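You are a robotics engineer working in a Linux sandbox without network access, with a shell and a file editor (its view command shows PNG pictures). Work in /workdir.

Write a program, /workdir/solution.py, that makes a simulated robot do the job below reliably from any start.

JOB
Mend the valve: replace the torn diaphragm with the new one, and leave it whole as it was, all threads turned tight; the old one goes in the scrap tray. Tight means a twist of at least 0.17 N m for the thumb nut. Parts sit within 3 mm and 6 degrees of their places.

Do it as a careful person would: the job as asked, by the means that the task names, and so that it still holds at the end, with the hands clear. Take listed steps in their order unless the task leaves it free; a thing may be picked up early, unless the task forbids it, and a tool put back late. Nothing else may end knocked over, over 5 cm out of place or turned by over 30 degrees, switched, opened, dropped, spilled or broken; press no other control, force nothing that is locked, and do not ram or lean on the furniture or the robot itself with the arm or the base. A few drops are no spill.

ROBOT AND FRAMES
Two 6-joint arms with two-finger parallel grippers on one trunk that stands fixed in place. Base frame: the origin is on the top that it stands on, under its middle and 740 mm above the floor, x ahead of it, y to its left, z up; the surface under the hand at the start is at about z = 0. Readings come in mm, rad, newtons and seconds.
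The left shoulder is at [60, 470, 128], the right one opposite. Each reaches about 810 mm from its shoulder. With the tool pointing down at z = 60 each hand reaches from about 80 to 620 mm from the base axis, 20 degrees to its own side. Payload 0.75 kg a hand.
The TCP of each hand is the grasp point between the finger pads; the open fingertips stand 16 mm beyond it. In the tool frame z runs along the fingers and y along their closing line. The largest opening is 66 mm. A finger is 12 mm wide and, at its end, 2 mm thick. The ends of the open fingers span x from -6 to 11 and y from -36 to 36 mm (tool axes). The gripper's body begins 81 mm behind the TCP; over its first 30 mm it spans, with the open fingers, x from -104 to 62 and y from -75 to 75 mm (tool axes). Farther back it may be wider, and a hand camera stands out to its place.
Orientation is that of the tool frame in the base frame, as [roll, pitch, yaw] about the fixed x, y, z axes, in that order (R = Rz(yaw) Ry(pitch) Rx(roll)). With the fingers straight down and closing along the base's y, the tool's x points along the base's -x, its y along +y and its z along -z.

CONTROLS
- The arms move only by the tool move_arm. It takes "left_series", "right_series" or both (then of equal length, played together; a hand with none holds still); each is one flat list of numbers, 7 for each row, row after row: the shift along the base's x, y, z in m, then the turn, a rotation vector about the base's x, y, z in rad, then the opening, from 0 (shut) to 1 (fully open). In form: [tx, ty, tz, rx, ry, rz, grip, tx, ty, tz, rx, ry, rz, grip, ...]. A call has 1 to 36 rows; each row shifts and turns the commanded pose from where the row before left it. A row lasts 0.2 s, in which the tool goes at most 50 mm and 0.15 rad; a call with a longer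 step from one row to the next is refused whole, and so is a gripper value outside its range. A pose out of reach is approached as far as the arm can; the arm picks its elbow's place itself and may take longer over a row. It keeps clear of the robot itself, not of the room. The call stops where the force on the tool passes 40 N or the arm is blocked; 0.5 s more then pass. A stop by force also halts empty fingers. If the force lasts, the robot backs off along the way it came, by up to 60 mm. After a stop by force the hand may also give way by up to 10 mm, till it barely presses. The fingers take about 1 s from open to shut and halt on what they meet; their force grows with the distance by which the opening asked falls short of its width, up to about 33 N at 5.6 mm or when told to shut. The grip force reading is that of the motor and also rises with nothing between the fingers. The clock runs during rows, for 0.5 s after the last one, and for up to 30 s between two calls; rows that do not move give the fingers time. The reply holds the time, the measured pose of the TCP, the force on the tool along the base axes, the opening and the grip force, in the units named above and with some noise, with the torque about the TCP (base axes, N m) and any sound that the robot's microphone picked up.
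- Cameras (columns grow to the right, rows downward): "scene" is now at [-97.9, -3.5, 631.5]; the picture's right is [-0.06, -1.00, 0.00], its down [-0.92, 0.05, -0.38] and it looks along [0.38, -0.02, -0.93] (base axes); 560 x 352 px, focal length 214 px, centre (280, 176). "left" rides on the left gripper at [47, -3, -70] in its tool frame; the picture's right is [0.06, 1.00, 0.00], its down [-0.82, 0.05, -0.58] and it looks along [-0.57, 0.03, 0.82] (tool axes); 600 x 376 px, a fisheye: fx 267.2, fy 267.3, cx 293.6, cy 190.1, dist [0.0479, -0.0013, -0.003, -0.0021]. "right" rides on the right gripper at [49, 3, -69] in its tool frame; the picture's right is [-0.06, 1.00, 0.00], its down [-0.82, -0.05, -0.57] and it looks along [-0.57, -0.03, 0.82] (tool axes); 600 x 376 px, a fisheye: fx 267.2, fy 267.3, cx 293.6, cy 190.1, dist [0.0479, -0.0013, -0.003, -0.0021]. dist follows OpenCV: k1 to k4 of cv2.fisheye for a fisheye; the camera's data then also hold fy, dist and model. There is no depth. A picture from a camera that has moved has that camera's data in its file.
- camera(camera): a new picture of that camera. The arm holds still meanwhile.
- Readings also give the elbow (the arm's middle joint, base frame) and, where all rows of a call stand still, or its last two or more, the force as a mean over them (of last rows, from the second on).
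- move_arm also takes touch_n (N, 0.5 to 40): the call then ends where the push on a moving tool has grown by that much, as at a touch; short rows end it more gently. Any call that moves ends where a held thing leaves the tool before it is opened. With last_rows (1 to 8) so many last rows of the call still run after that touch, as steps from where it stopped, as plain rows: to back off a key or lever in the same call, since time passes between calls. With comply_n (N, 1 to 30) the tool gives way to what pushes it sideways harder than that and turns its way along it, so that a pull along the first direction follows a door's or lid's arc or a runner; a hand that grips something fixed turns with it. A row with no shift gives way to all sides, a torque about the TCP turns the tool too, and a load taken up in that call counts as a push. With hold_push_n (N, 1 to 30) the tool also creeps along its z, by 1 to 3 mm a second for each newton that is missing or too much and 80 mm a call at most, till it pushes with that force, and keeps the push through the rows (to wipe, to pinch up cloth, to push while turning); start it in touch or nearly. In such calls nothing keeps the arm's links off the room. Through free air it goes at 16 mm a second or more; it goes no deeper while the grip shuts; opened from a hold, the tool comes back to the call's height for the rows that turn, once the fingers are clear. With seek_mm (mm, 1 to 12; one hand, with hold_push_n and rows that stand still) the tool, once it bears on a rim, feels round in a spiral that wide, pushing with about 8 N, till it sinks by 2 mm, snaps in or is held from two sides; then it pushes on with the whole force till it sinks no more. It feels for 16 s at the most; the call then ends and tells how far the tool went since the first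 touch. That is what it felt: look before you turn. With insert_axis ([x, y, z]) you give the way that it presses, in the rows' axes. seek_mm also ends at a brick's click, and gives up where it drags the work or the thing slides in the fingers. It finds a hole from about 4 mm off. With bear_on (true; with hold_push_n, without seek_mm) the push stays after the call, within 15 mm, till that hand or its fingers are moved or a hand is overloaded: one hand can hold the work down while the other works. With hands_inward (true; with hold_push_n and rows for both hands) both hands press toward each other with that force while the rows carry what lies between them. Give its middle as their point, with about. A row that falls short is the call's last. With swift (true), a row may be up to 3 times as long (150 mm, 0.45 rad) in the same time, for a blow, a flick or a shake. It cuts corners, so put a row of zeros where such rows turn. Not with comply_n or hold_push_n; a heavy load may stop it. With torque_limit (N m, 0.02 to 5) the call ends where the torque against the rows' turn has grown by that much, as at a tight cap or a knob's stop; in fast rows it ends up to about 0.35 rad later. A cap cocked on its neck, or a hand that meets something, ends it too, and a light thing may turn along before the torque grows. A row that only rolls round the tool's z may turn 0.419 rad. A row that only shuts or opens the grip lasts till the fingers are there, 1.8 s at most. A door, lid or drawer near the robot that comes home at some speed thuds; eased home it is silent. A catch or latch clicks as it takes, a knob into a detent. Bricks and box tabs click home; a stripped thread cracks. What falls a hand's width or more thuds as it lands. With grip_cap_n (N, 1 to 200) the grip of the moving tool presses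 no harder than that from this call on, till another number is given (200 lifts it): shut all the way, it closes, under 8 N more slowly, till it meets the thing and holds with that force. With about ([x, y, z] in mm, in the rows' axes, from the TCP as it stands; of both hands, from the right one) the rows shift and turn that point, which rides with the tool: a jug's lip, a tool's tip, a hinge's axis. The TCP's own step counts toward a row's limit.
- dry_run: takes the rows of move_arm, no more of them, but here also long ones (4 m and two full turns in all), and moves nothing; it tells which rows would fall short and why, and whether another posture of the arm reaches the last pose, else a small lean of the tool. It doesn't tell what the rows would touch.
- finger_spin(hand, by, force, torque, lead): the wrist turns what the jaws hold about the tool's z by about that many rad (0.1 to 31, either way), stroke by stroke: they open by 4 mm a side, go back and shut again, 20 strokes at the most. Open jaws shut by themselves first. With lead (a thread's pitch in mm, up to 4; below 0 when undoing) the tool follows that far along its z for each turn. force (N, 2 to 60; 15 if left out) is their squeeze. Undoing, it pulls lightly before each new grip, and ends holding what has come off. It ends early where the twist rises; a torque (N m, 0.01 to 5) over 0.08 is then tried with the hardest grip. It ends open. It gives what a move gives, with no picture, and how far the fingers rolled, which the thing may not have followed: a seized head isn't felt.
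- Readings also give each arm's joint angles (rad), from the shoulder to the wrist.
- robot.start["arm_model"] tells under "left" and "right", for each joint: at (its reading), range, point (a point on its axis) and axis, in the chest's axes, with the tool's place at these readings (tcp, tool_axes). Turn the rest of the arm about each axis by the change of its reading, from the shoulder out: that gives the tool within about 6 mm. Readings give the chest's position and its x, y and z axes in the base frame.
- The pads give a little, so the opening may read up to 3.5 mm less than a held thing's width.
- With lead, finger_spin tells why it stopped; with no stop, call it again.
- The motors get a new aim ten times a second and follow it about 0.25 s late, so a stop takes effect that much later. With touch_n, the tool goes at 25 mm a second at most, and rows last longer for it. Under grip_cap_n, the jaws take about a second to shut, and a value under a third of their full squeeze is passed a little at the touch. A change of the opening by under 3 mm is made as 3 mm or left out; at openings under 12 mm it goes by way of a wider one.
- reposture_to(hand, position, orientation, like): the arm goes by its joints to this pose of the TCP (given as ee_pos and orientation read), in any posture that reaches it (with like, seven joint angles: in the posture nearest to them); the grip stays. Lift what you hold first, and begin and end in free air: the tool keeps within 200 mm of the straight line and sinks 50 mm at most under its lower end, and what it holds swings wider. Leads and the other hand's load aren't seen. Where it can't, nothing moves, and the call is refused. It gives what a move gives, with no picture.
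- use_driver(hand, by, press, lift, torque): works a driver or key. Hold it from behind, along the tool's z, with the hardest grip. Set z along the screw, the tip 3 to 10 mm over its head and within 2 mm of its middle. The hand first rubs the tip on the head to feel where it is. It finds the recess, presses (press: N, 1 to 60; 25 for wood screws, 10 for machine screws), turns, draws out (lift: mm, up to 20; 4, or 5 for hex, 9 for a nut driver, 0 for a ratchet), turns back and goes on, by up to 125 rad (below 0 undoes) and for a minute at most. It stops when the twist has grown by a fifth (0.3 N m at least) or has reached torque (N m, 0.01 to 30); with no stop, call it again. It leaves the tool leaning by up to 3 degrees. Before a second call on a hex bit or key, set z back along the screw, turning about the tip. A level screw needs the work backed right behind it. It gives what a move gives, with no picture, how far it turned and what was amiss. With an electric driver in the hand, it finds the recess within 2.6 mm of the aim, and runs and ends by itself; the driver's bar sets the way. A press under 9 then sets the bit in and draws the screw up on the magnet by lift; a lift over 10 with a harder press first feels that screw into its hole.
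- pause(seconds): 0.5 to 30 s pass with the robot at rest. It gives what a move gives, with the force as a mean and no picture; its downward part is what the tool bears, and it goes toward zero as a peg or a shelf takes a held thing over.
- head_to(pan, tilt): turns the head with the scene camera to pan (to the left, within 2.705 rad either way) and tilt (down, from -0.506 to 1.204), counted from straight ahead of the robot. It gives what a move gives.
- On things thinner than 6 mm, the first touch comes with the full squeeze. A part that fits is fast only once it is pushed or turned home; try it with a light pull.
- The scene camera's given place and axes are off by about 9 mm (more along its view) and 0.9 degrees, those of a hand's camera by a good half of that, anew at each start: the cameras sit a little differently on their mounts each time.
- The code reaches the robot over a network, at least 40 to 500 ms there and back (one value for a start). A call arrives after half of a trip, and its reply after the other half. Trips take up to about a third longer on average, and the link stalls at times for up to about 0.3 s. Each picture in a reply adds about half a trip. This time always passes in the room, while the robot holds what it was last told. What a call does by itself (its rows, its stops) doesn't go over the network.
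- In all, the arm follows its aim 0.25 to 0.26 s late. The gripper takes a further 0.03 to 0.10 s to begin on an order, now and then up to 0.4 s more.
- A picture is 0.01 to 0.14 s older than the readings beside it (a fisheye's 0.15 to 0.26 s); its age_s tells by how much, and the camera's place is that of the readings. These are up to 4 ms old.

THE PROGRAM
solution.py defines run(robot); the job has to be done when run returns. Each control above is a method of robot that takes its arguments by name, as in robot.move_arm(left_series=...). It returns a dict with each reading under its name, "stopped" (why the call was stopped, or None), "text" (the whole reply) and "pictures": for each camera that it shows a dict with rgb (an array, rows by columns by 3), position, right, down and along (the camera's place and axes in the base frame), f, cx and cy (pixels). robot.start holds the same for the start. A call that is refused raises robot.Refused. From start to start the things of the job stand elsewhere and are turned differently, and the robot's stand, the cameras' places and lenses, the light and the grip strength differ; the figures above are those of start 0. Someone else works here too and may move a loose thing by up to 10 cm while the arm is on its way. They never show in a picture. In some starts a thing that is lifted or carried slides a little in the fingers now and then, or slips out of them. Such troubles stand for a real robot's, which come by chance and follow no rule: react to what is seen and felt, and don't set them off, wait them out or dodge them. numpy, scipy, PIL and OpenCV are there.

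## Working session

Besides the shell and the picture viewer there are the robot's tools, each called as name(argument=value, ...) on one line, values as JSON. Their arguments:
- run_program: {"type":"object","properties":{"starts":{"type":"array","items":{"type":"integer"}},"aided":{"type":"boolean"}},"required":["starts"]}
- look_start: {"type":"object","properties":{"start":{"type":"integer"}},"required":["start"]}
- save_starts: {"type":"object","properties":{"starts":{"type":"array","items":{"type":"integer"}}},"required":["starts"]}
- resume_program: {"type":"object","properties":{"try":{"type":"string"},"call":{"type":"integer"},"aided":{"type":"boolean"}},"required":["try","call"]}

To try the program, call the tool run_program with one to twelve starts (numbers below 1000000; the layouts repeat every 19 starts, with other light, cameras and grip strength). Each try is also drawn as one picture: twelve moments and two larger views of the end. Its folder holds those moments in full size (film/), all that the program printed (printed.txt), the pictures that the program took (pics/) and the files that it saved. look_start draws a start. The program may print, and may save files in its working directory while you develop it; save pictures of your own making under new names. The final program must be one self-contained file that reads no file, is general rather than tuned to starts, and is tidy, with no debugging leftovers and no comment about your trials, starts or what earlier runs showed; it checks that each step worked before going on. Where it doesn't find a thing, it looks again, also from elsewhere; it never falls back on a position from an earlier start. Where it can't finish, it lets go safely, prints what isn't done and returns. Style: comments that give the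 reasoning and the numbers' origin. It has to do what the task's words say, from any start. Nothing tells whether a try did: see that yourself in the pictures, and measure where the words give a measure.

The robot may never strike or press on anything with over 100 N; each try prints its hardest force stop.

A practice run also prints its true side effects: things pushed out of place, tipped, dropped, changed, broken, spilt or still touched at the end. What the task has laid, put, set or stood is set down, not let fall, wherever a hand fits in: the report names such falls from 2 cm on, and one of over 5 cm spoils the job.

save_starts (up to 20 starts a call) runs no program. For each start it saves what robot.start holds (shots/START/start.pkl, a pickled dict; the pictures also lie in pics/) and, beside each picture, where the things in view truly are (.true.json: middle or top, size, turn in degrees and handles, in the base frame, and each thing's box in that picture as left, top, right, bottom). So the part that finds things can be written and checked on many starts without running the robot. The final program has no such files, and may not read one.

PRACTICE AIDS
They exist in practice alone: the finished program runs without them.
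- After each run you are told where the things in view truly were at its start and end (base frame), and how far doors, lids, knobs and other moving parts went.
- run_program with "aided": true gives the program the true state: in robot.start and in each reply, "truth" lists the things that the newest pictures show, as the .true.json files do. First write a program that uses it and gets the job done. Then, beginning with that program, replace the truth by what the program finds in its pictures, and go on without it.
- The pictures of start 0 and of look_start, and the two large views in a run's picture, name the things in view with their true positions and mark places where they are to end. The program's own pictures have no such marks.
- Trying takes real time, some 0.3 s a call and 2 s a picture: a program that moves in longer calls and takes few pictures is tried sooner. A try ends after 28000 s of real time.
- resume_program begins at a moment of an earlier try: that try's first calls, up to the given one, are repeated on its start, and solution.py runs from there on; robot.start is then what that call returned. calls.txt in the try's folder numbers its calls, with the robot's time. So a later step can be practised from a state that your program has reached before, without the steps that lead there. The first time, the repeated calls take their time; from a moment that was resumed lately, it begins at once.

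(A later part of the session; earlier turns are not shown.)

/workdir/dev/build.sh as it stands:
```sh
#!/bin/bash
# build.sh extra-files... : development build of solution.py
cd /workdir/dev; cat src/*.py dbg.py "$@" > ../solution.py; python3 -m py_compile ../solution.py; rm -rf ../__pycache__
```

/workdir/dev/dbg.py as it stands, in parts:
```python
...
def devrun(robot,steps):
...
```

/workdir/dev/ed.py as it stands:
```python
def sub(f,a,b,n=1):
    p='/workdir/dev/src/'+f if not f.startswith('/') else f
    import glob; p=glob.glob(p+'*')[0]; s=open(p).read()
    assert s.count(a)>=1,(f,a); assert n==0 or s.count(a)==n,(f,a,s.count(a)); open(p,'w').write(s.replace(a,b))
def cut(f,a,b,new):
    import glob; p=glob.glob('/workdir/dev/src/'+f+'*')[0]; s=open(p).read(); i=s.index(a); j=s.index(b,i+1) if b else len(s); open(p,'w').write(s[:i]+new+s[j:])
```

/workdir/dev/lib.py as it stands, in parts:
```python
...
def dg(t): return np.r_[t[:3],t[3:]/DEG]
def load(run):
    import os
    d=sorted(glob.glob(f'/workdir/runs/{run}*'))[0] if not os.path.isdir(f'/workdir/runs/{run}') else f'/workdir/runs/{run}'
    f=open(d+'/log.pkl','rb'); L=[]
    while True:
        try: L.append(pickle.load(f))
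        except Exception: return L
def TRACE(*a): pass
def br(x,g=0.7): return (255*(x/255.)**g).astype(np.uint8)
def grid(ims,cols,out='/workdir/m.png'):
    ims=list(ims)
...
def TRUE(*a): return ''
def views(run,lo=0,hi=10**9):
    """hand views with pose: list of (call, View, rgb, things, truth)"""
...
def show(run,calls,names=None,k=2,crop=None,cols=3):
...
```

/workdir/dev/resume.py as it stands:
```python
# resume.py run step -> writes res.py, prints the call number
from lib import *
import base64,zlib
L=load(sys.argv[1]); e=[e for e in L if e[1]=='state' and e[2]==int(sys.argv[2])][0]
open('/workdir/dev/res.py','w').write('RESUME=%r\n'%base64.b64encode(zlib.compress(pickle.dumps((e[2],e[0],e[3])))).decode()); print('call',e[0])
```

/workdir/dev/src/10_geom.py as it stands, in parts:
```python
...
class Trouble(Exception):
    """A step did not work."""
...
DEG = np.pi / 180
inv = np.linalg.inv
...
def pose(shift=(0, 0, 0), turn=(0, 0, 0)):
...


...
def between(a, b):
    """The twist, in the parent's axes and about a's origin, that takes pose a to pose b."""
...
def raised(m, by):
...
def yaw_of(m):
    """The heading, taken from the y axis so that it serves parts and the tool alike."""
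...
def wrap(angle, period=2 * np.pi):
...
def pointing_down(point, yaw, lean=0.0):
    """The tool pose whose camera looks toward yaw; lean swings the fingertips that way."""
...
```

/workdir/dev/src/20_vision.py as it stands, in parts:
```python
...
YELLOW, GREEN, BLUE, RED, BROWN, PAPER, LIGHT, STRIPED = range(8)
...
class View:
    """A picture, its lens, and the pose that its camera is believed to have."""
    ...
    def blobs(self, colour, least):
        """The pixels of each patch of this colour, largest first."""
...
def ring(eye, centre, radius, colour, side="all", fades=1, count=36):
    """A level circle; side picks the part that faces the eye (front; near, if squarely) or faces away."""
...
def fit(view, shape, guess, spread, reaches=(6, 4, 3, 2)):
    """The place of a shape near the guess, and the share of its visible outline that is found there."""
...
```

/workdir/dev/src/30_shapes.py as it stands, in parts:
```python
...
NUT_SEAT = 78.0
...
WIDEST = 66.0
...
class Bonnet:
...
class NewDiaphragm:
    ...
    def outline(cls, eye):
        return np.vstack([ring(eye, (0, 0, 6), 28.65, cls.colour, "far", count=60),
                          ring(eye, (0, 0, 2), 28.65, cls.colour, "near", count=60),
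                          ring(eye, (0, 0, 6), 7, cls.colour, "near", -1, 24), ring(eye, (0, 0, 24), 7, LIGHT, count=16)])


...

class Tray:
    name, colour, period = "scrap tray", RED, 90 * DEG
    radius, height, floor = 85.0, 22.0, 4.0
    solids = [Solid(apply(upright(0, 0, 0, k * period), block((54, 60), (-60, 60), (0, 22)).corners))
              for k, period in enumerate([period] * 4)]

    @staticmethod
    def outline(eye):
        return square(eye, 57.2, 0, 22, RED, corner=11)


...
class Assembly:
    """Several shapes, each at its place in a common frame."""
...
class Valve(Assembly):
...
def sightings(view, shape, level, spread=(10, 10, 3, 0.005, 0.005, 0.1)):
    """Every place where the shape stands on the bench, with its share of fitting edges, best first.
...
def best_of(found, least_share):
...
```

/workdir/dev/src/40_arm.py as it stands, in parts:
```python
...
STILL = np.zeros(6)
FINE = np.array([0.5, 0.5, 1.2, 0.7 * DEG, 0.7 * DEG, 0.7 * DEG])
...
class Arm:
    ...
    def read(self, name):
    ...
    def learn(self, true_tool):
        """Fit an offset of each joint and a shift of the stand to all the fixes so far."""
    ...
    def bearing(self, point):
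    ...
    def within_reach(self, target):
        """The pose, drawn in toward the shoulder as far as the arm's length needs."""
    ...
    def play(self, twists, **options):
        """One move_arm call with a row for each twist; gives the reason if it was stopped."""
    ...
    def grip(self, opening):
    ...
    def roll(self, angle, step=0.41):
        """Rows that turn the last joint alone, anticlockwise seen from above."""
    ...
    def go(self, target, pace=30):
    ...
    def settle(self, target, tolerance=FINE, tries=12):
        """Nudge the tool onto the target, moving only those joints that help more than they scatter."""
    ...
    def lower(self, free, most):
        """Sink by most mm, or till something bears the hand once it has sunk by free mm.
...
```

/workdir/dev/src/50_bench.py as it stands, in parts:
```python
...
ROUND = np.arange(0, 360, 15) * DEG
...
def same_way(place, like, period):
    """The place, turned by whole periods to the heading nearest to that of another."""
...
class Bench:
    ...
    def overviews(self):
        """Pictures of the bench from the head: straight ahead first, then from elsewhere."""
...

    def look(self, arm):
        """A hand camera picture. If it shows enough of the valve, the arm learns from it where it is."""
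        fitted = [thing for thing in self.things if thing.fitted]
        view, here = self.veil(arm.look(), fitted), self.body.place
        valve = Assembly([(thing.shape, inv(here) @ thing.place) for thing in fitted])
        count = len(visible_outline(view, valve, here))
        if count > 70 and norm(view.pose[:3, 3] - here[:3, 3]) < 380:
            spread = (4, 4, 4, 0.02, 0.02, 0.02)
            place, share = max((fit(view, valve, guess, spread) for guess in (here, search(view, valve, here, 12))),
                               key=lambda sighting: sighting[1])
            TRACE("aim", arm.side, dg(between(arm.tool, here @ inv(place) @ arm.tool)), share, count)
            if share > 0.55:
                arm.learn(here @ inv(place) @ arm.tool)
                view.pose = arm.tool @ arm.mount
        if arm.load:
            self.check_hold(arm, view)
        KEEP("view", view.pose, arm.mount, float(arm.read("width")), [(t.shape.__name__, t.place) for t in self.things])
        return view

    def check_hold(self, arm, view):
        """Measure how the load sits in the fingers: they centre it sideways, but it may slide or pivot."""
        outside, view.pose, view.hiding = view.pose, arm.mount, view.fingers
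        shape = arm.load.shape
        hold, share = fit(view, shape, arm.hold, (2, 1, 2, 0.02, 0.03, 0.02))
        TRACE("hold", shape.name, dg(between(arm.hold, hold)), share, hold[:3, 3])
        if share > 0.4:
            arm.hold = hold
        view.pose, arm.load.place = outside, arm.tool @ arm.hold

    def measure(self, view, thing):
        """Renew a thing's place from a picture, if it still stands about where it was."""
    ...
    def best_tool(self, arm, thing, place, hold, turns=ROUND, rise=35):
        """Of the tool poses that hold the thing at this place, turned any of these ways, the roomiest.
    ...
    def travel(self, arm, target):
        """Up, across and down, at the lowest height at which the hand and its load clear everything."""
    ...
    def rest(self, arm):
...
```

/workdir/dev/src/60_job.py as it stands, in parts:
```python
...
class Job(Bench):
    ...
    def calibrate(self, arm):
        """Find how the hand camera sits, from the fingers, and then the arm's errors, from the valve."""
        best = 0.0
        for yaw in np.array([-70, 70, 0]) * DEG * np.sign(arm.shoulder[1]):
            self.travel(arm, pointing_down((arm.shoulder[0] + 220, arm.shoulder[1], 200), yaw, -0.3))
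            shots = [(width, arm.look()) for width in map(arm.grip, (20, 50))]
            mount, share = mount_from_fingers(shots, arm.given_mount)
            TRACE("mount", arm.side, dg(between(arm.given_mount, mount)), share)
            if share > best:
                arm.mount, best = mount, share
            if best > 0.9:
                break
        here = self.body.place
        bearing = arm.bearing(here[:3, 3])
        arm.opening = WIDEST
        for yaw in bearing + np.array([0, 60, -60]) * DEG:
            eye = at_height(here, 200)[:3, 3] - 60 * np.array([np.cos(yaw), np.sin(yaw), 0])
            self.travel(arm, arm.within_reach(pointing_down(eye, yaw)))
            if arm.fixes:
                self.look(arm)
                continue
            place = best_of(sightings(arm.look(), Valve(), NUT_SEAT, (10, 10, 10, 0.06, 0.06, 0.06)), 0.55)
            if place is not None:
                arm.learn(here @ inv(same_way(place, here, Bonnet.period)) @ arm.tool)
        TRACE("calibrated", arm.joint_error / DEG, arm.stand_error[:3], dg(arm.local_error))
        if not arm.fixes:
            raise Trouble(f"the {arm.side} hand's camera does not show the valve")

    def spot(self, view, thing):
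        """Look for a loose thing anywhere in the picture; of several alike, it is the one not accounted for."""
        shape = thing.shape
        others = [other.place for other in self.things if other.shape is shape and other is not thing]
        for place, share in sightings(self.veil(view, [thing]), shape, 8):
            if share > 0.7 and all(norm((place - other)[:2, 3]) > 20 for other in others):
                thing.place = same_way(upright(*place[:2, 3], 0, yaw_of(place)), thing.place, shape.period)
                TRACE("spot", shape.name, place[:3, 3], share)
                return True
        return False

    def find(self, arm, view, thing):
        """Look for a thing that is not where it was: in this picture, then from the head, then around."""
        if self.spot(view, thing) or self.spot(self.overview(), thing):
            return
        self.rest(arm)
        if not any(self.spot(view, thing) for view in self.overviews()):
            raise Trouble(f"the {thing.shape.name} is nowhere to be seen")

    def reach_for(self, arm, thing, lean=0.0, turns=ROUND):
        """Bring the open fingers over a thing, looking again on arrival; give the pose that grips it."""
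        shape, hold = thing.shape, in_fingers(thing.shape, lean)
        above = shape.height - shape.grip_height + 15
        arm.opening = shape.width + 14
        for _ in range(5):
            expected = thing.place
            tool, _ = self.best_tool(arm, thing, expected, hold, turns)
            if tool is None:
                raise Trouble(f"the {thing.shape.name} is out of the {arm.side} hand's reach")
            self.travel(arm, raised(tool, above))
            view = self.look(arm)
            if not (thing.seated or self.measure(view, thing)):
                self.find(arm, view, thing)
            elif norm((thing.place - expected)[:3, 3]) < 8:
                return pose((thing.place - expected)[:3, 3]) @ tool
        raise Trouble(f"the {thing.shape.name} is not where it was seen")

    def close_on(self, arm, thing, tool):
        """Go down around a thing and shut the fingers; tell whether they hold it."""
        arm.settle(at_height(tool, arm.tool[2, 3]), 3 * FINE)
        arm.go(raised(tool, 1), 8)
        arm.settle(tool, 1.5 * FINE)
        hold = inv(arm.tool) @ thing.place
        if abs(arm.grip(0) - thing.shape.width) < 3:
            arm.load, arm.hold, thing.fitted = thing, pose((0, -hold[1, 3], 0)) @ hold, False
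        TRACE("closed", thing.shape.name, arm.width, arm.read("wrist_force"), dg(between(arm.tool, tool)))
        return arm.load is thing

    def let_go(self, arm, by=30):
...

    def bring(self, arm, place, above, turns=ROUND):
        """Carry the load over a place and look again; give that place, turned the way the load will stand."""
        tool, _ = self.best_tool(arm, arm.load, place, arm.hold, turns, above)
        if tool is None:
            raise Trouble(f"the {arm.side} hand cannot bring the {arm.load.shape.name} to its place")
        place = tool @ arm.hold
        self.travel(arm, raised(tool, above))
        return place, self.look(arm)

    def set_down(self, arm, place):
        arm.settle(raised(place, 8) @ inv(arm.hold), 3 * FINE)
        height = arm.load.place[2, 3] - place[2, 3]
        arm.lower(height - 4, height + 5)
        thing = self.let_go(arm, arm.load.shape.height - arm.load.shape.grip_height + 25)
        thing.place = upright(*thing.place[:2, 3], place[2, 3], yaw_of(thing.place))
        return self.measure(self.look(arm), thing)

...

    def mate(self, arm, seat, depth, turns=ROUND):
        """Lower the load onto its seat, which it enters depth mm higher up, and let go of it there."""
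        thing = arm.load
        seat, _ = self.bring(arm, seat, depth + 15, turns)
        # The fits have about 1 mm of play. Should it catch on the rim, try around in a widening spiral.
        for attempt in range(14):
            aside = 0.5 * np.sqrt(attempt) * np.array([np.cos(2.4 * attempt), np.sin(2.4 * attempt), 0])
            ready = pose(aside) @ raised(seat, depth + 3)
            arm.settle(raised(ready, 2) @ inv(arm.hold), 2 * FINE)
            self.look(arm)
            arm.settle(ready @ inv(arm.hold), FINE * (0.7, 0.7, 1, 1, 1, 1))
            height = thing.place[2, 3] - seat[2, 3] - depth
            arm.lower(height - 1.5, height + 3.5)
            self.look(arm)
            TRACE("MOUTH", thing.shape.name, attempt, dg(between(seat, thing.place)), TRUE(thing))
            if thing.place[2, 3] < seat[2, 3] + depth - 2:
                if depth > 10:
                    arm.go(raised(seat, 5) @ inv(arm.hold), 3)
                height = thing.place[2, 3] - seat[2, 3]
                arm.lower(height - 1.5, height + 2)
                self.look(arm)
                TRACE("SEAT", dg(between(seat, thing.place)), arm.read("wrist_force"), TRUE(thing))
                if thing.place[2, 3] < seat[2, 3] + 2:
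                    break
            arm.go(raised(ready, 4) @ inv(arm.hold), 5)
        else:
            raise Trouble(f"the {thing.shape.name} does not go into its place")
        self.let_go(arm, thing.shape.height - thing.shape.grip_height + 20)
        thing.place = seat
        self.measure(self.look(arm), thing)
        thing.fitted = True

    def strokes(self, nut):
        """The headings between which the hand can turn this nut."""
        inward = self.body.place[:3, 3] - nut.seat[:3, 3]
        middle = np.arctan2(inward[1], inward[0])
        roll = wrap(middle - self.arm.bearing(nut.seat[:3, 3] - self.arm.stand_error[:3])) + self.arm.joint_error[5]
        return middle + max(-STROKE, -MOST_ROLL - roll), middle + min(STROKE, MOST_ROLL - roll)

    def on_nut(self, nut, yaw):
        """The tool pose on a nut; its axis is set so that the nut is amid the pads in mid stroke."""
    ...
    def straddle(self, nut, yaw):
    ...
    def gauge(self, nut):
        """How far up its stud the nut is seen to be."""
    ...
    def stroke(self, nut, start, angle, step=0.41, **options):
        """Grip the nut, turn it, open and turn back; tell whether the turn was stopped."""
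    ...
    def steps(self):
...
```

View /workdir/m.png

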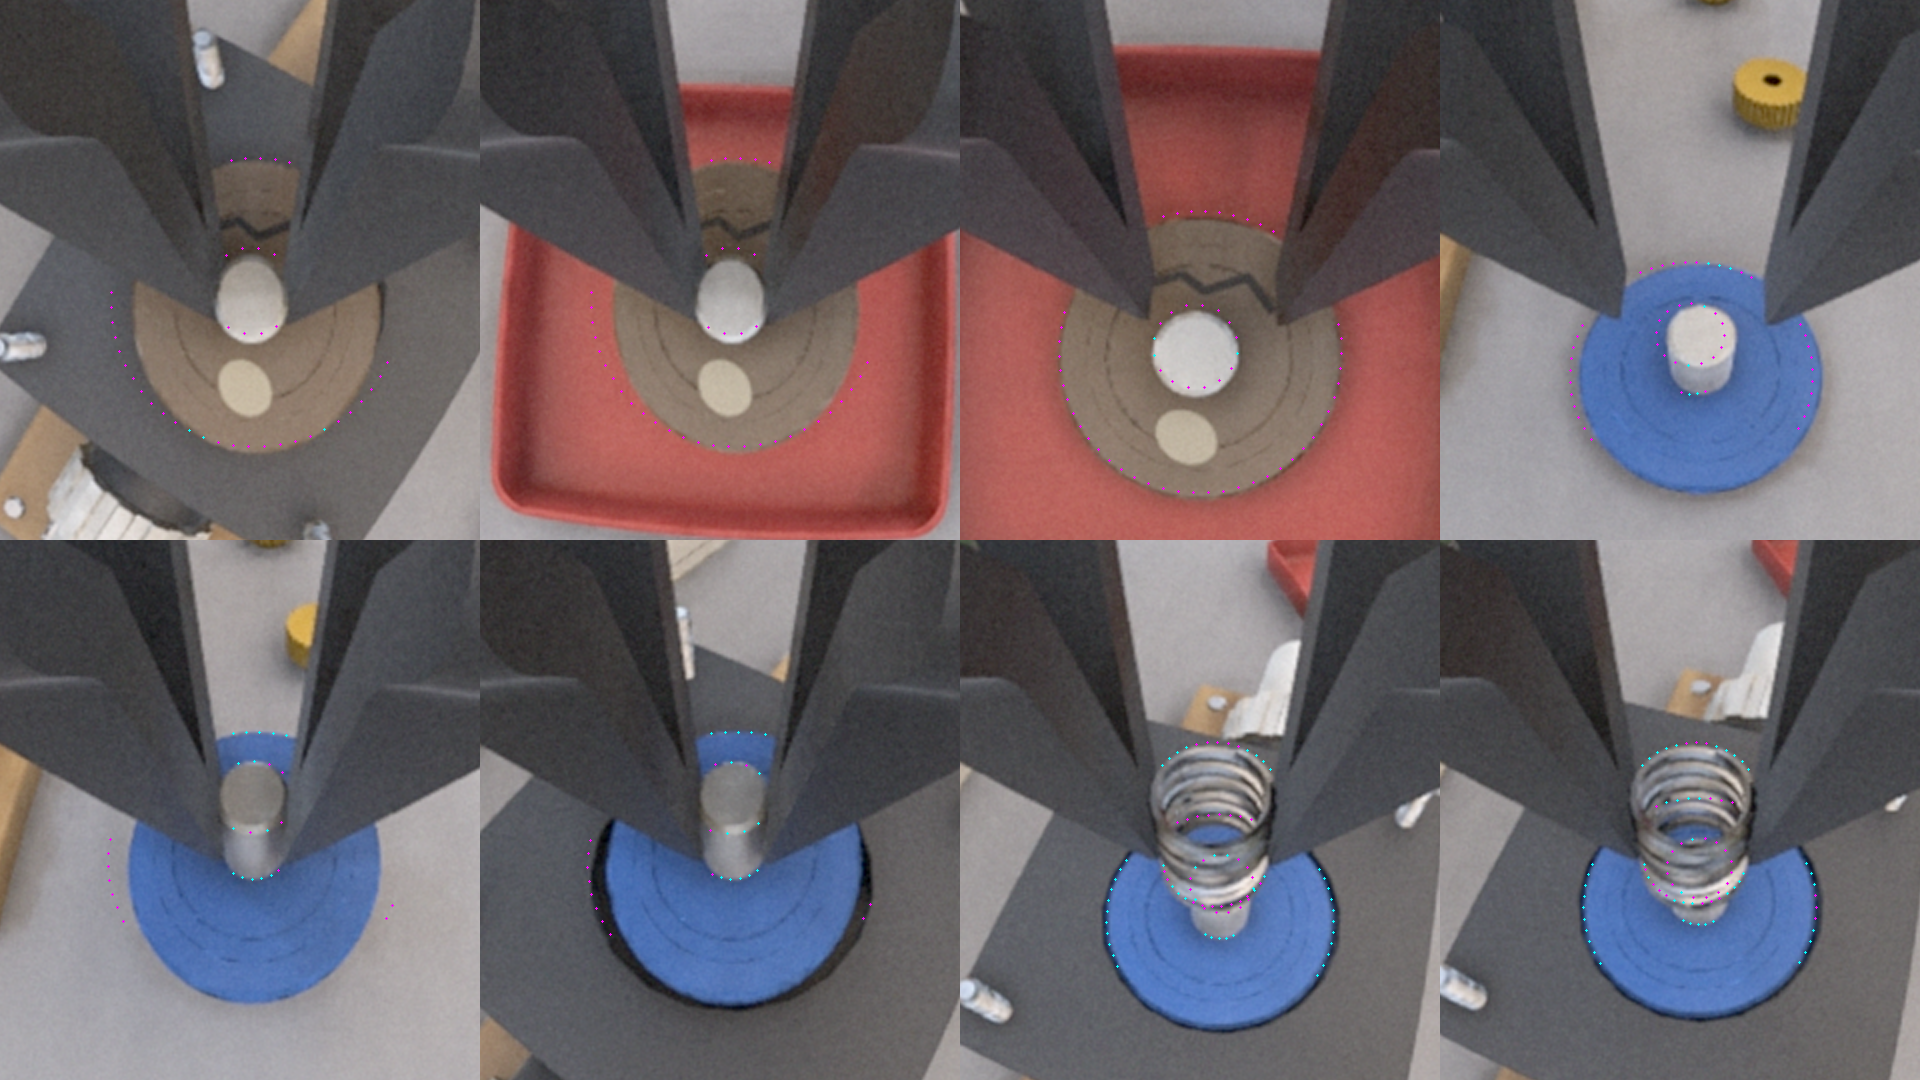

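```bash
cd /workdir/dev && cat > t10.py <<'EOF'
from lib import *
L=load('015'); ims=[]
for e in L:
    if e[1]=='camera' and e[0] in(703,704,708,710):
        d=list(e[3]['pictures'].values())[0]; v=View(d); im=np.zeros((376,600,3),np.uint8); im[:d['rgb'].shape[0],:d['rgb'].shape[1]]=d['rgb']; ims.append(cv2.resize(br(im),None,fx=1.5,fy=1.5))
        print(e[0],[(p[:2,3].round(),round(s,2)) for p,s in sightings(v,Nut,8)][:6],[len(b) for b in v.blobs(YELLOW,3)])
grid(ims,2)
for e in L:
    if e[1] in('camera','move_arm') and e[3].get('truth'):
        t=[t['centre'] for t in e[3]['truth'] if 'nut' in t['name'] and t['centre'][0]>300]
        if t and t!=globals().get('last'): print(e[0],t); last=t
        if t: seen=e[0]
EOF
python3 t10.py
```

```text
703 [(array([305., 338.]), 0.0)] [169]
704 [(array([135.,  42.]), np.float64(0.71)), (array([115., 119.]), np.float64(0.65)), (array([191., 296.]), np.float64(0.62)), (array([292., 326.]), np.float64(0.61)), (array([473., -62.]), np.float64(0.51)), (array([423., -57.]), np.float64(0.38))] [64, 60, 41, 39, 37, 32, 31, 19, 16, 13, 11, 10, 10, 9, 9, 8, 8, 6, 4, 3]
708 [(array([135.,  43.]), np.float64(0.75)), (array([115., 119.]), np.float64(0.65)), (array([190., 296.]), np.float64(0.62)), (array([292., 326.]), np.float64(0.61)), (array([477.,  -2.]), np.float64(0.51)), (array([474., -62.]), np.float64(0.46))] [65, 58, 44, 40, 35, 32, 32, 22, 16, 13, 11, 11, 11, 10, 10, 7, 7, 6, 3]
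710 [(array([116., 120.]), np.float64(0.73)), (array([135.,  43.]), np.float64(0.65)), (array([293., 327.]), np.float64(0.62)), (array([191., 297.]), np.float64(0.62)), (array([478.,  -8.]), np.float64(0.46)), (array([425., -61.]), np.float64(0.37))] [70, 68, 41, 32, 30, 29, 22, 20, 18, 16, 13, 13, 12, 12, 12, 12, 10, 9, 7, 6, 6, 6, 6, 6, 5, 4, 4, 3, 3, 3]
555 [[342.0, 285.0, 8.0]]
701 [[306.0, 338.0, 8.0]]
```

View /workdir/m.png

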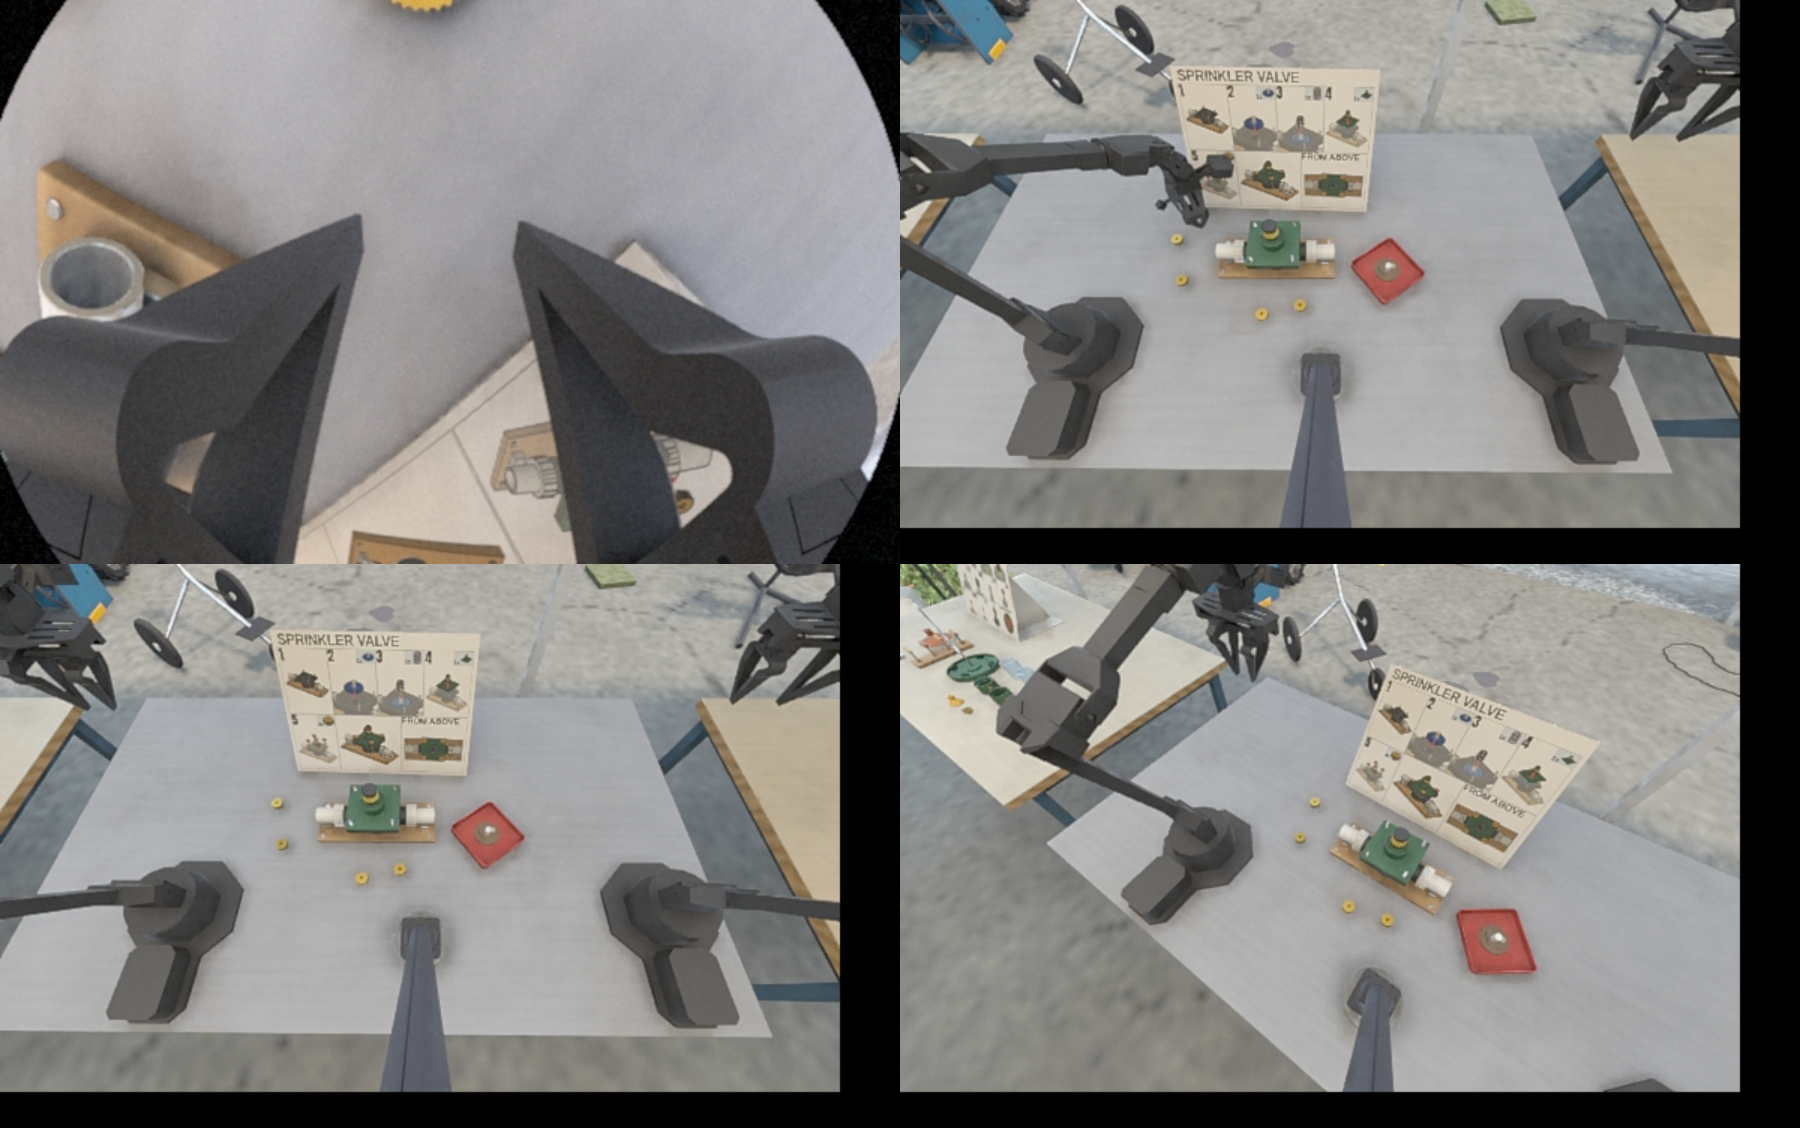

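```bash
cd /workdir/dev && python3 - <<'EOF'
from ed import *
sub('30','''28.65, cls.colour, "near", count=60)''','''28.65, cls.colour, "front", count=60)''')
sub('30','''class Tray:''','''class Scrap(TornDiaphragm):
    """In the tray, it shows as a gap in the red."""

    @staticmethod
    def outline(eye):
        return ring(eye, (0, 0, 4), 29, RED, fades=-1, count=60)


class Tray:''')
sub('50','''        shape = arm.load.shape
        hold, share = fit(view, shape, arm.hold, (2, 1, 2, 0.02, 0.03, 0.02))
        TRACE("hold", shape.name,''','''        shape = arm.load.shape
        # Rubber looks up to a fifth narrower while it is squeezed.
        squashes = np.arange(0.8, 1.01, 0.025) if issubclass(shape, NewDiaphragm) else (1,)
        hold, share = max((fit(view, Assembly([(shape, np.diag([1, squash, 1, 1]))]), arm.hold,
                               (2, 1, 2, 0.02, 0.03, 0.02)) for squash in squashes), key=lambda sighting: sighting[1])
        TRACE("hold", shape.name,''')
sub('50','''    def look(self, arm):''','''    def views_over(self, arm, point):
        """Hand camera pictures of the bench around a point, from three sides."""
        for yaw in arm.bearing(point) + np.array([0, 60, -60]) * DEG:
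            # The fingers leave free the half of the picture that begins right under the camera.
            eye = np.r_[point[:2], 200] - 60 * np.array([np.cos(yaw), np.sin(yaw), 0])
            self.travel(arm, arm.within_reach(pointing_down(eye, yaw)))
            yield self.look(arm)

    def look(self, arm, at_load=True):''')
sub('50','''        if arm.load:
            self.check_hold''','''        if arm.load and at_load:
            self.check_hold''')
cut('60','''        bearing = arm.bearing(here''','''        TRACE("calibrated"''','''        arm.opening = WIDEST
        for view in self.views_over(arm, here[:3, 3]):
            if not arm.fixes:
                place = best_of(sightings(view, Valve(), NUT_SEAT, (10, 10, 10, 0.06, 0.06, 0.06)), 0.55)
                if place is not None:
                    arm.learn(here @ inv(same_way(place, here, Bonnet.period)) @ arm.tool)
''')
cut('60','''    def find(''','''    def reach_for''','''    def find(self, arm, thing):
        """Look for a thing that is not where it was: from above that place, then from the head."""
        arm.opening = 0 if arm.load else WIDEST
        if any(self.spot(view, thing) for view in self.views_over(arm, thing.place[:3, 3])):
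            return
        self.rest(arm)
        if not any(self.spot(view, thing) for view in self.overviews()):
            raise Trouble(f"the {thing.shape.name} is nowhere to be seen")

''')
sub('60','self.find(arm, view, thing)','self.find(arm, thing)')
sub('60','share > 0.7 and','share > 0.58 and')
sub('60','hold = inv(arm.tool) @ thing.place\n','hold = inv(arm.tool) @ (thing.place if thing.shape.period else same_way(thing.place, arm.tool, 0))\n')
cut('60','''    def mate(''','''    def strokes''','''    def mate(self, arm, seat, depth, turns=ROUND):
        """Lower the load onto its seat, which it enters depth mm higher up, and let go of it there."""
        thing = arm.load
        # The fits have about 1 mm of play. Should it catch on the rim, try around in a widening spiral.
        for attempt in range(14):
            tool = self.carrying(arm, seat, depth + 15, turns)
            place = tool @ arm.hold
            # From a little farther on, the camera sees the load and its seat apart.
            self.travel(arm, arm.within_reach(raised(tool, depth + 15) @ pose((-15, 0, 0))))
            self.look(arm)
            aside = 0.5 * np.sqrt(attempt) * np.array([np.cos(2.4 * attempt), np.sin(2.4 * attempt), 0])
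            ready = pose(aside) @ raised(place, depth + 3)
            arm.go(raised(ready, 4) @ inv(arm.hold), 10)
            self.look(arm, at_load=False)
            arm.settle(ready @ inv(arm.hold), FINE * (0.7, 0.7, 1, 1, 1, 1))
            height = thing.place[2, 3] - seat[2, 3] - depth
            arm.lower(height - 1.5, height + 3.5)
            TRACE("MOUTH", thing.shape.name, attempt, dg(between(place, thing.place)), TRUE(thing))
            if thing.place[2, 3] < seat[2, 3] + depth - 2:
                if depth > 10:
                    arm.go(raised(place, 5) @ inv(arm.hold), 3)
                height = thing.place[2, 3] - seat[2, 3]
                arm.lower(height - 1.5, height + 2)
                self.look(arm, at_load=False)
                TRACE("SEAT", dg(between(place, thing.place)), arm.read("wrist_force"), TRUE(thing))
                if thing.place[2, 3] < seat[2, 3] + 2:
                    break
            arm.go(raised(ready, 12) @ inv(arm.hold), 5)
        else:
            raise Trouble(f"the {thing.shape.name} does not go into its place")
        self.let_go(arm, thing.shape.height - thing.shape.grip_height + 20)
        thing.place = place
        self.measure(self.look(arm), thing)
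        thing.fitted = True

''')
cut('60','''    def bring(''','''    def set_down''','''    def carrying(self, arm, place, above, turns):
        """The tool pose that has the load at a place, with room to come down by above mm."""
        tool, _ = self.best_tool(arm, arm.load, place, arm.hold, turns, above)
        if tool is None:
            raise Trouble(f"the {arm.side} hand cannot bring the {arm.load.shape.name} to its place")
        return tool

    def bring(self, arm, place, above, turns=ROUND):
        """Carry the load over a place and look again; give that place, turned the way the load will stand."""
        tool = self.carrying(arm, place, above, turns)
        place = tool @ arm.hold
        self.travel(arm, raised(tool, above))
        return place, self.look(arm)

''')
EOF
cat > x3.py <<'EOF'
def exp(job):
    arm=job.arm; nut=job.nuts[0]; end,start=job.strokes(nut)
    job.straddle(nut,start); job.gauge(nut)
    for k in range(3):
        for _ in range(4): job.stroke(nut,start,end-start)
        job.gauge(nut)
def run(robot): devrun(robot,lambda job:job.steps()+[lambda: exp(job)])
EOF
python3 resume.py 015_start0 8; ./build.sh res.py x3.py; head -3 ../runs/015_start0/calls.txt | cut -c1-150; tail -1 ../runs/015_start0/calls.txt | cut -c1-150
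```

```text
call 698
1 1.2 s move_arm
2 3.3 s move_arm
3 4.3 s move_arm
716 978.0 s camera
```

resume_program(try="015_start0", call=698, aided=true)

```text
start 0: the program ran to its end; ended at 1086 s after 114 calls; force stops 0; side effects: none; picture: runs/016_start0/film.png
truly, at the start (base frame, mm): new diaphragm middle [143.0, 216.0, 12.0], turned 10.0 degrees; valve bonnet middle [260.0, 100.0, 106.0], turned -90.0 degrees; thumb nut middle [218.0, 142.0, 85.0], turned -90.0 degrees; thumb nut middle [302.0, 142.0, 85.0], turned -90.0 degrees; thumb nut middle [218.0, 58.0, 85.0], turned -90.0 degrees; thumb nut middle [302.0, 58.0, 85.0], turned -90.0 degrees; scrap tray top [227.0, -143.0, 4.0], turned -54.0 degrees; leaflet middle [495.0, 97.0, 133.0], turned -92.0 degrees
truly, at the end (base frame, mm): valve bonnet middle [259.0, 100.0, 106.0], turned -90.0 degrees; thumb nut middle [201.0, 306.0, 8.0], turned 52.0 degrees; thumb nut middle [302.0, 142.0, 92.0], turned 125.0 degrees; thumb nut middle [218.0, 58.0, 92.0], turned -111.0 degrees; thumb nut middle [-49.0, 107.0, 12.0], turned -160.0 degrees; torn diaphragm middle [232.0, -146.0, 16.0], turned 96.0 degrees; scrap tray top [228.0, -146.0, 4.0], turned -54.0 degrees; scrap tray middle [228.0, -146.0, 11.0], turned -54.0 degrees; leaflet middle [495.0, 97.0, 133.0], turned -92.0 degrees
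FAILED in step 10 Slipped('the thumb nut slipped out of the fingers')
```

```bash
cd /workdir/runs && grep -v "^.*settle\|carrier\|lower\|travel" 016_start0/trace.txt | sed 's/  */ /g' | cut -c1-170 | head -110
```

```text
[698 0s] === STEP 8 <lambda> cpu 0.427
[703 964s] measure thumb nut [0. 0. 0. 0. 0. 0.] 0.0 [337.18 282.86 -0.1 ]
[706 968s] spot thumb nut [301.41 336.43 -2.73] 1.0
[710 972s] measure thumb nut [ 0.51 -0.64 -0.1 0.04 0.01 -0. ] 0.962 [301.92 335.79 -0.1 ]
[713 976s] closed thumb nut 23.6 [0.2 0.5 5. ] [-0.6 0.22 0.19 0.01 0.49 0.23]
[715 979s] hold thumb nut [-0.32 0.01 0.27 0.06 -0.55 -0. ] 0.646 [ 3.06 0.01 23.98]
[719 985s] aim left [ 0.26 0.05 0.11 0.13 -0.12 0.22] 0.869 99
[719 985s] hold thumb nut [ 0.24 -0.04 -0.57 0.03 0.37 0. ] 0.898 [ 3.31 -0.03 23.4 ]
[730 995s] MOUTH thumb nut 0 [-0.82 -0.52 0.33 0.95 0.66 0.37] TRUE [302.0, 142.0, 92.0] yaw 126.0 tilt 2 mine [301.5 141.2 91.8]
[735 999s] SEAT [-0.58 -0.47 -0.38 1.1 0.82 0.25] [-1.1 2.8 10.7] TRUE [302.0, 142.0, 91.0] yaw 125.0 tilt 0 mine [301.7 141.2 91.1]
[738 1003s] measure thumb nut [ 0.35 -0.17 0.01 0.04 -0.03 -0. ] 0.981 [297.26 139.7 84.01]
[738 1003s] === STEP 9 <lambda> cpu 1.219
[743 1011s] measure thumb nut [-0.24 0.05 0.19 0.06 0.07 -0. ] 0.83 [138.58 43.13 -0.15]
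[746 1015s] closed thumb nut 22.3 [-0.2 -0.3 2.4] [-0.13 -0.06 0.38 0.25 0.18 0.52]
[748 1018s] hold thumb nut [-0.05 0.02 -0.26 0.19 0.4 -0. ] 0.591 [ 3.45 0.02 22.95]
[752 1023s] aim left [ 1.09 1.05 -0.3 -1.24 0.81 -0.35] 0.811 95
[752 1023s] hold thumb nut [-0.08 -0.04 -0.24 -0.04 -0.28 0. ] 0.867 [ 3.37 -0.02 22.71]
[762 1032s] MOUTH thumb nut 0 [ 1.74 -2.09 6.75 0.25 0.03 0.02] TRUE [219.0, 55.0, 99.0] yaw -112.0 tilt 2 mine [219.6 56.1 98.3]
[767 1038s] aim left [ 0.05 0.65 -0.51 -0.47 0.36 0.01] 0.778 98
[767 1038s] hold thumb nut [-0.22 -0.08 0.11 0.23 -0.66 -0. ] 0.844 [ 3.15 -0.09 22.81]
[789 1059s] MOUTH thumb nut 1 [0.62 0.01 4.93 0.89 0.04 0.15] TRUE [217.0, 57.0, 97.0] yaw -112.0 tilt 2 mine [218.4 58.1 96.4]
[797 1066s] SEAT [ 0.81 1.51 -1.41 1.73 0.36 0.23] [-2.4 9.4 17.4] TRUE [218.0, 58.0, 91.0] yaw -111.0 tilt 0 mine [218.7 59.5 90.1]
[800 1069s] measure thumb nut [ 0.78 1.14 -0.42 -0.26 0.18 0. ] 0.875 [213.32 57.39 83.58]
[800 1069s] === STEP 10 <lambda> cpu 2.125
[805 1075s] measure thumb nut [ 0.66 1.05 -1.41 -0.26 0.17 0. ] 0.87 [119.38 123.14 -1.25]
[808 1079s] closed thumb nut 22.3 [0.3 1.9 3.2] [ 0.19 -0.42 -0.32 -0.21 -0.22 -0.14]
[810 1081s] hold thumb nut [-1.19 0.23 -1. 0.12 0.84 0. ] 0.795 [ 1.41 0.23 24.25]
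[812 1086s] reply move_arm {'stopped': 'stopped in row 9 (left hand): the held thing left the tool; the commanded pose is now the measured one', 'heard': 'thud'}
[812 1086s] Traceback (most recent call last):
 File "solution.py", line 1402, in devrun
 try: step()
 ~~~~^^
 File "solution.py", line 1346, in <lambda>
 self.fit_new, self.fit_spring, self.fit_bonnet] + [lambda nut=nut: self.put_nut(nut) for nut in self.nuts]
 ~~~~~~~~~~~~^^^^^
 File "solution.py", line 1342, in put_nut
 self.mate(arm, seat, STUD_TOP - seat[2, 3], (turn,))
 ~~~~~~~~~^^^^^^^^^^^^^^^^^^^^^^^^^^^^^^^^^^^^^^^^^^^
 File "solution.py", line 1193, in mate
 ~~~~~~~~~~~^^^^^^^^^^^^^^^^^^^^^^^^^^^^^^^^^^^^^^^^^^^^^^^^^^^^^^^^^^^^^^^^^^^^^
 arm.go(end)
 ~~~~~~^^^^^
 File "solution.py", line 781, in go
 if self.shift(self.past_slack(change, abs(change) > SLACK), pace):
 ~~~~~~~~~~^^^^^^^^^^^^^^^^^^^^^^^^^^^^^^^^^^^^^^^^^^^^^^^^^^^^
 File "solution.py", line 774, in shift
 return any(self.play(twists[first:first + 36]) for first in range(0, len(twists), 36))
 File "solution.py", line 774, in <genexpr>
 return any(self.play(twists[first:first + 36]) for first in range(0, len(twists), 36))
 ~~~~~~~~~^^^^^^^^^^^^^^^^^^^^^^^^^^
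 File "solution.py", line 756, in play
 raise Slipped(f"the {thing.shape.name} slipped out of the fingers")
<run_path>.Slipped: the thumb nut slipped out of the fingers
```

```bash
cd /workdir/dev && cat > t10.py <<'EOF'
from lib import *
L=load('016')
for e in L:
    if e[1]=='move_arm' and e[0]>=808:
        r=e[3]; print(e[0],r['t'],len(e[2]['left_series'])//7,r['left_ee_pos'],r['left_width'],r['left_grasp_force'],[(t['centre'],t['tilt']) for t in r.get('truth',[]) if 'nut' in t['name'] and t['centre'][0]<150], list(r.get('pictures',{})))
print(r['text'][:600])
EOF
python3 t10.py; awk '/^\[752/,/^\[797/' ../runs/016_start0/trace.txt | grep "lower\|settle" | sed 's/  */ /g'; ls ../runs/016_start0 ../runs/016_start0/film
```

```text
808 1078.6 2 [128.7, 126.6, 23.7] 22.3 33.0 [([124.0, 124.0, 8.0], 1)] []
809 1081.2 10 [129.2, 127.9, 55.8] 22.3 32.9 [([124.0, 126.0, 40.0], 2)] []
811 1083.8 8 [131.4, 122.7, 178.3] 22.3 32.8 [([125.0, 121.0, 163.0], 2)] []
812 1086.1 32 [173.4, 107.7, 185.3] 0.0 23.1 [([-51.0, 107.0, 12.0], 88)] []
t: 1086.1
left_ee_pos: [173.4, 107.7, 185.3]
left_orientation: [-3.128, 0.024, 2.793]
left_wrist_force: [-1.1, 1.4, -0.8]
left_wrist_torque: [-0.06, -0.05, -0.03]
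left_width: 0.0
left_grasp_force: 23.1
left_joint angles: [1.272, 0.058, 0.0, 1.642, -0.01, 1.415, 0.925]
left_elbow: [83.0, 395.9, 424.0]
right_ee_pos: [286.6, -476.4, 340.1]
right_orientation: [3.138, -0.035, -3.065]
right_wrist_force: [-0.2, 0.5, -0.7]
right_wrist_torque: [-0.04, 0.05, 0.0]
right_width: 66.0
right_grasp_force: 0.1
right_joint angles: [-0.028, -0.346, 0.0, 1.545, 0.0, 1.979, -0.106]
right_elbow: [14.1, -469.1, 430.
[756 1027s] settle 2 [-0.24 -0.11 -0.38 -0.28 -0.24 0.1 ]
[756 1027s] lower 0.0 0.0 [215.02 58.67]
[757 1028s] lower 1.304 1.5 [215.63 57.37]
[758 1028s] lower 2.008 1.9 [216.44 56.47]
[759 1030s] lower 3.62 2.3 [216.44 56.47]
[760 1030s] lower 3.626 7.2 [216.54 56.37]
[761 1032s] lower 3.626 8.1 [216.54 56.37]
[762 1032s] lower 3.626 9.3 [216.54 56.37]
[781 1051s] settle 12 [-0.4 0.77 -1.02 0.22 0.14 0.1 ]
[781 1051s] lower 0.0 0.0 [214.86 58.15]
[782 1052s] lower 0.0 0.4 [214.86 58.15]
[783 1053s] lower 0.003 1.3 [214.96 57.65]
[784 1054s] lower 2.006 0.9 [214.46 57.84]
[785 1055s] lower 2.106 1.5 [214.46 57.84]
[786 1056s] lower 5.015 2.8 [214.47 57.93]
[787 1057s] lower 5.947 5.4 [215.37 58.24]
[788 1058s] lower 6.047 6.8 [215.37 58.34]
[789 1059s] lower 6.058 9.9 [215.46 58.24]
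[789 1059s] lower 0.0 0.0 [215.46 58.24]
[790 1060s] lower -0.0 1.6 [215.46 58.34]
[791 1061s] lower 0.1 6.1 [215.56 58.44]
[792 1062s] lower 0.299 6.6 [215.56 58.44]
[793 1063s] lower 6.332 1.7 [215.77 59.41]
[794 1064s] lower 6.332 2.8 [215.77 59.41]
[795 1064s] lower 6.332 7.1 [215.77 59.41]
[796 1066s] lower 6.332 9.2 [215.77 59.41]
../runs/016_start0:
calls.txt
film
film.png
log.pkl
pics
printed.txt
solution.py
trace.txt

../runs/016_start0/film:
00_797s.png
01_844s.png
02_844s.png
03_888s.png
04_888s.png
05_935s.png
06_935s.png
07_985s.png
08_985s.png
09_1038s.png
10_1038s.png
11_1086s.png
```

View /workdir/runs/016_start0/film.png

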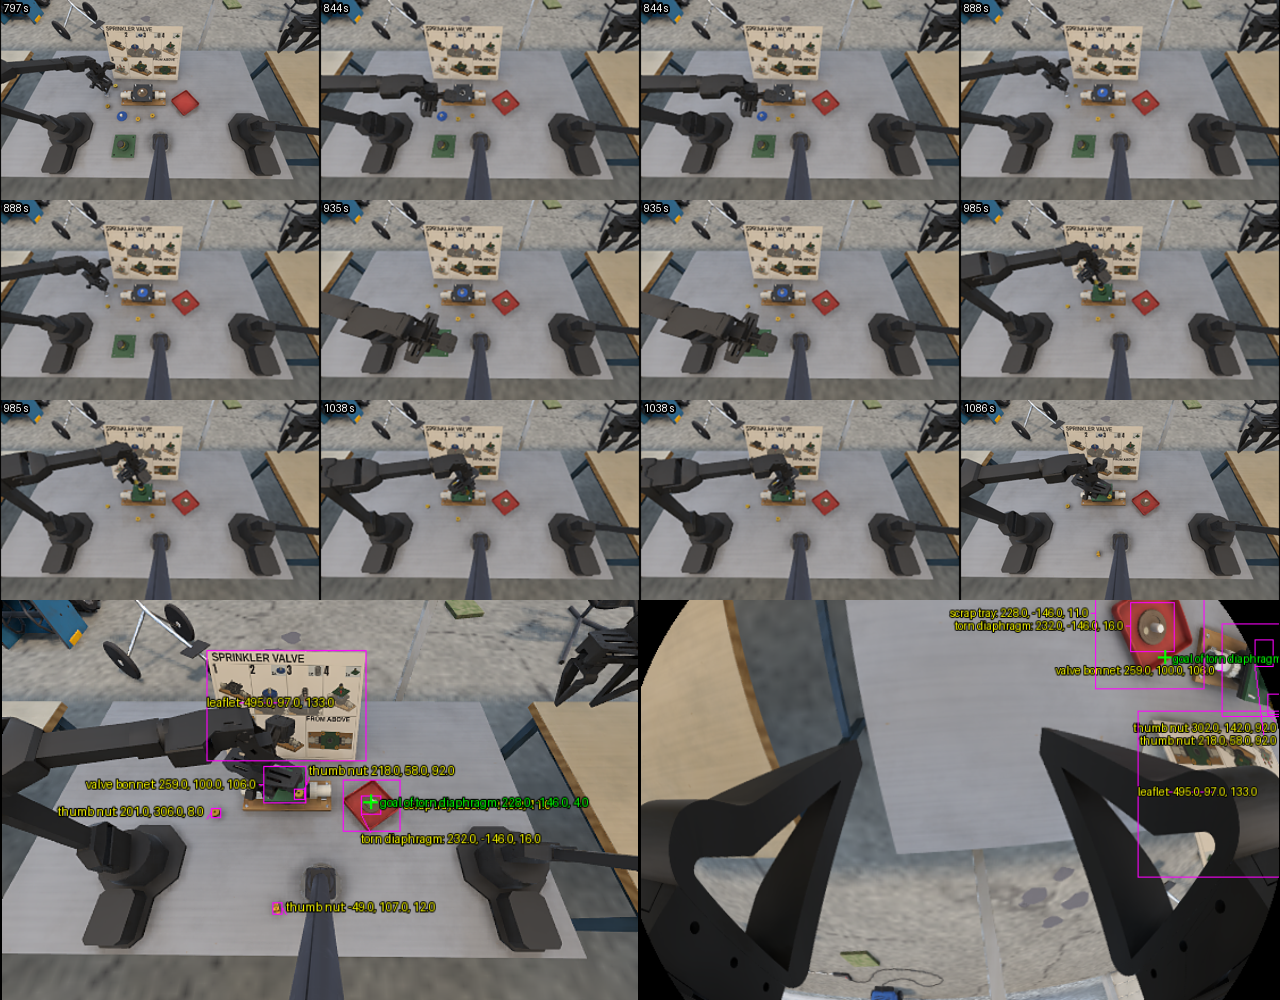

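```bash
cd /workdir/dev
cat > x3.py <<'EOF'
def exp(job):
    arm=job.arm; nut=job.nuts[0]; end,start=job.strokes(nut)
    job.straddle(nut,start); job.gauge(nut)
    for k in range(8):
        for _ in range(4): job.stroke(nut,start,end-start)
        if job.gauge(nut)<1.5: break
def exp2(job):
    arm=job.arm; nut=job.nuts[0]; end,start=job.strokes(nut)
    for k in range(8):
        arm.settle(job.on_nut(nut,start), FINE * (2, 2, 1.2, 2, 2, 2))
        arm.grip(0); log=[]; n=0
        for n in range(1,26):
            arm.play(arm.roll(-0.06)+[STILL]*2); log.append((wrap(yaw_of(arm.tool)-start),arm.read('wrist_torque')[2],arm.width))
            if log[-1][1]>0.3: break
        TRACE(np.array(log).T[:,-10:],TRUE(nut)); 
        arm.play(arm.roll(0.03)); arm.grip(31); arm.play(arm.roll(0.06*n-0.03)); job.gauge(nut)
        if n<25: break
    arm.go(raised(arm.tool,40),10)
def run(robot): devrun(robot,lambda job:job.steps()[:10]+[lambda: exp(job),lambda: exp2(job)])
EOF
python3 resume.py 016_start0 10; ./build.sh res.py x3.py
```

```text
call 800
```

resume_program(try="016_start0", call=800, aided=true)

```text
start 0: the program ran to its end; ended at 1270 s after 142 calls; force stops 0; side effects: none; picture: runs/017_start0/film.png
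truly, at the start (base frame, mm): new diaphragm middle [143.0, 216.0, 12.0], turned 10.0 degrees; valve bonnet middle [260.0, 100.0, 106.0], turned -90.0 degrees; thumb nut middle [218.0, 142.0, 85.0], turned -90.0 degrees; thumb nut middle [302.0, 142.0, 85.0], turned -90.0 degrees; thumb nut middle [218.0, 58.0, 85.0], turned -90.0 degrees; thumb nut middle [302.0, 58.0, 85.0], turned -90.0 degrees; scrap tray top [227.0, -143.0, 4.0], turned -54.0 degrees; leaflet middle [495.0, 97.0, 133.0], turned -92.0 degrees
truly, at the end (base frame, mm): valve bonnet middle [260.0, 100.0, 107.0], turned -90.0 degrees; thumb nut middle [201.0, 306.0, 8.0], turned 52.0 degrees; thumb nut middle [302.0, 142.0, 85.0], turned 91.0 degrees; thumb nut middle [218.0, 58.0, 92.0], turned -111.0 degrees; thumb nut middle [124.0, 123.0, 8.0], turned -60.0 degrees; torn diaphragm middle [232.0, -146.0, 16.0], turned 96.0 degrees; scrap tray top [228.0, -146.0, 4.0], turned -54.0 degrees; leaflet middle [495.0, 97.0, 133.0], turned -92.0 degrees; scrap tray middle [228.0, -146.0, 11.0], turned -54.0 degrees
```

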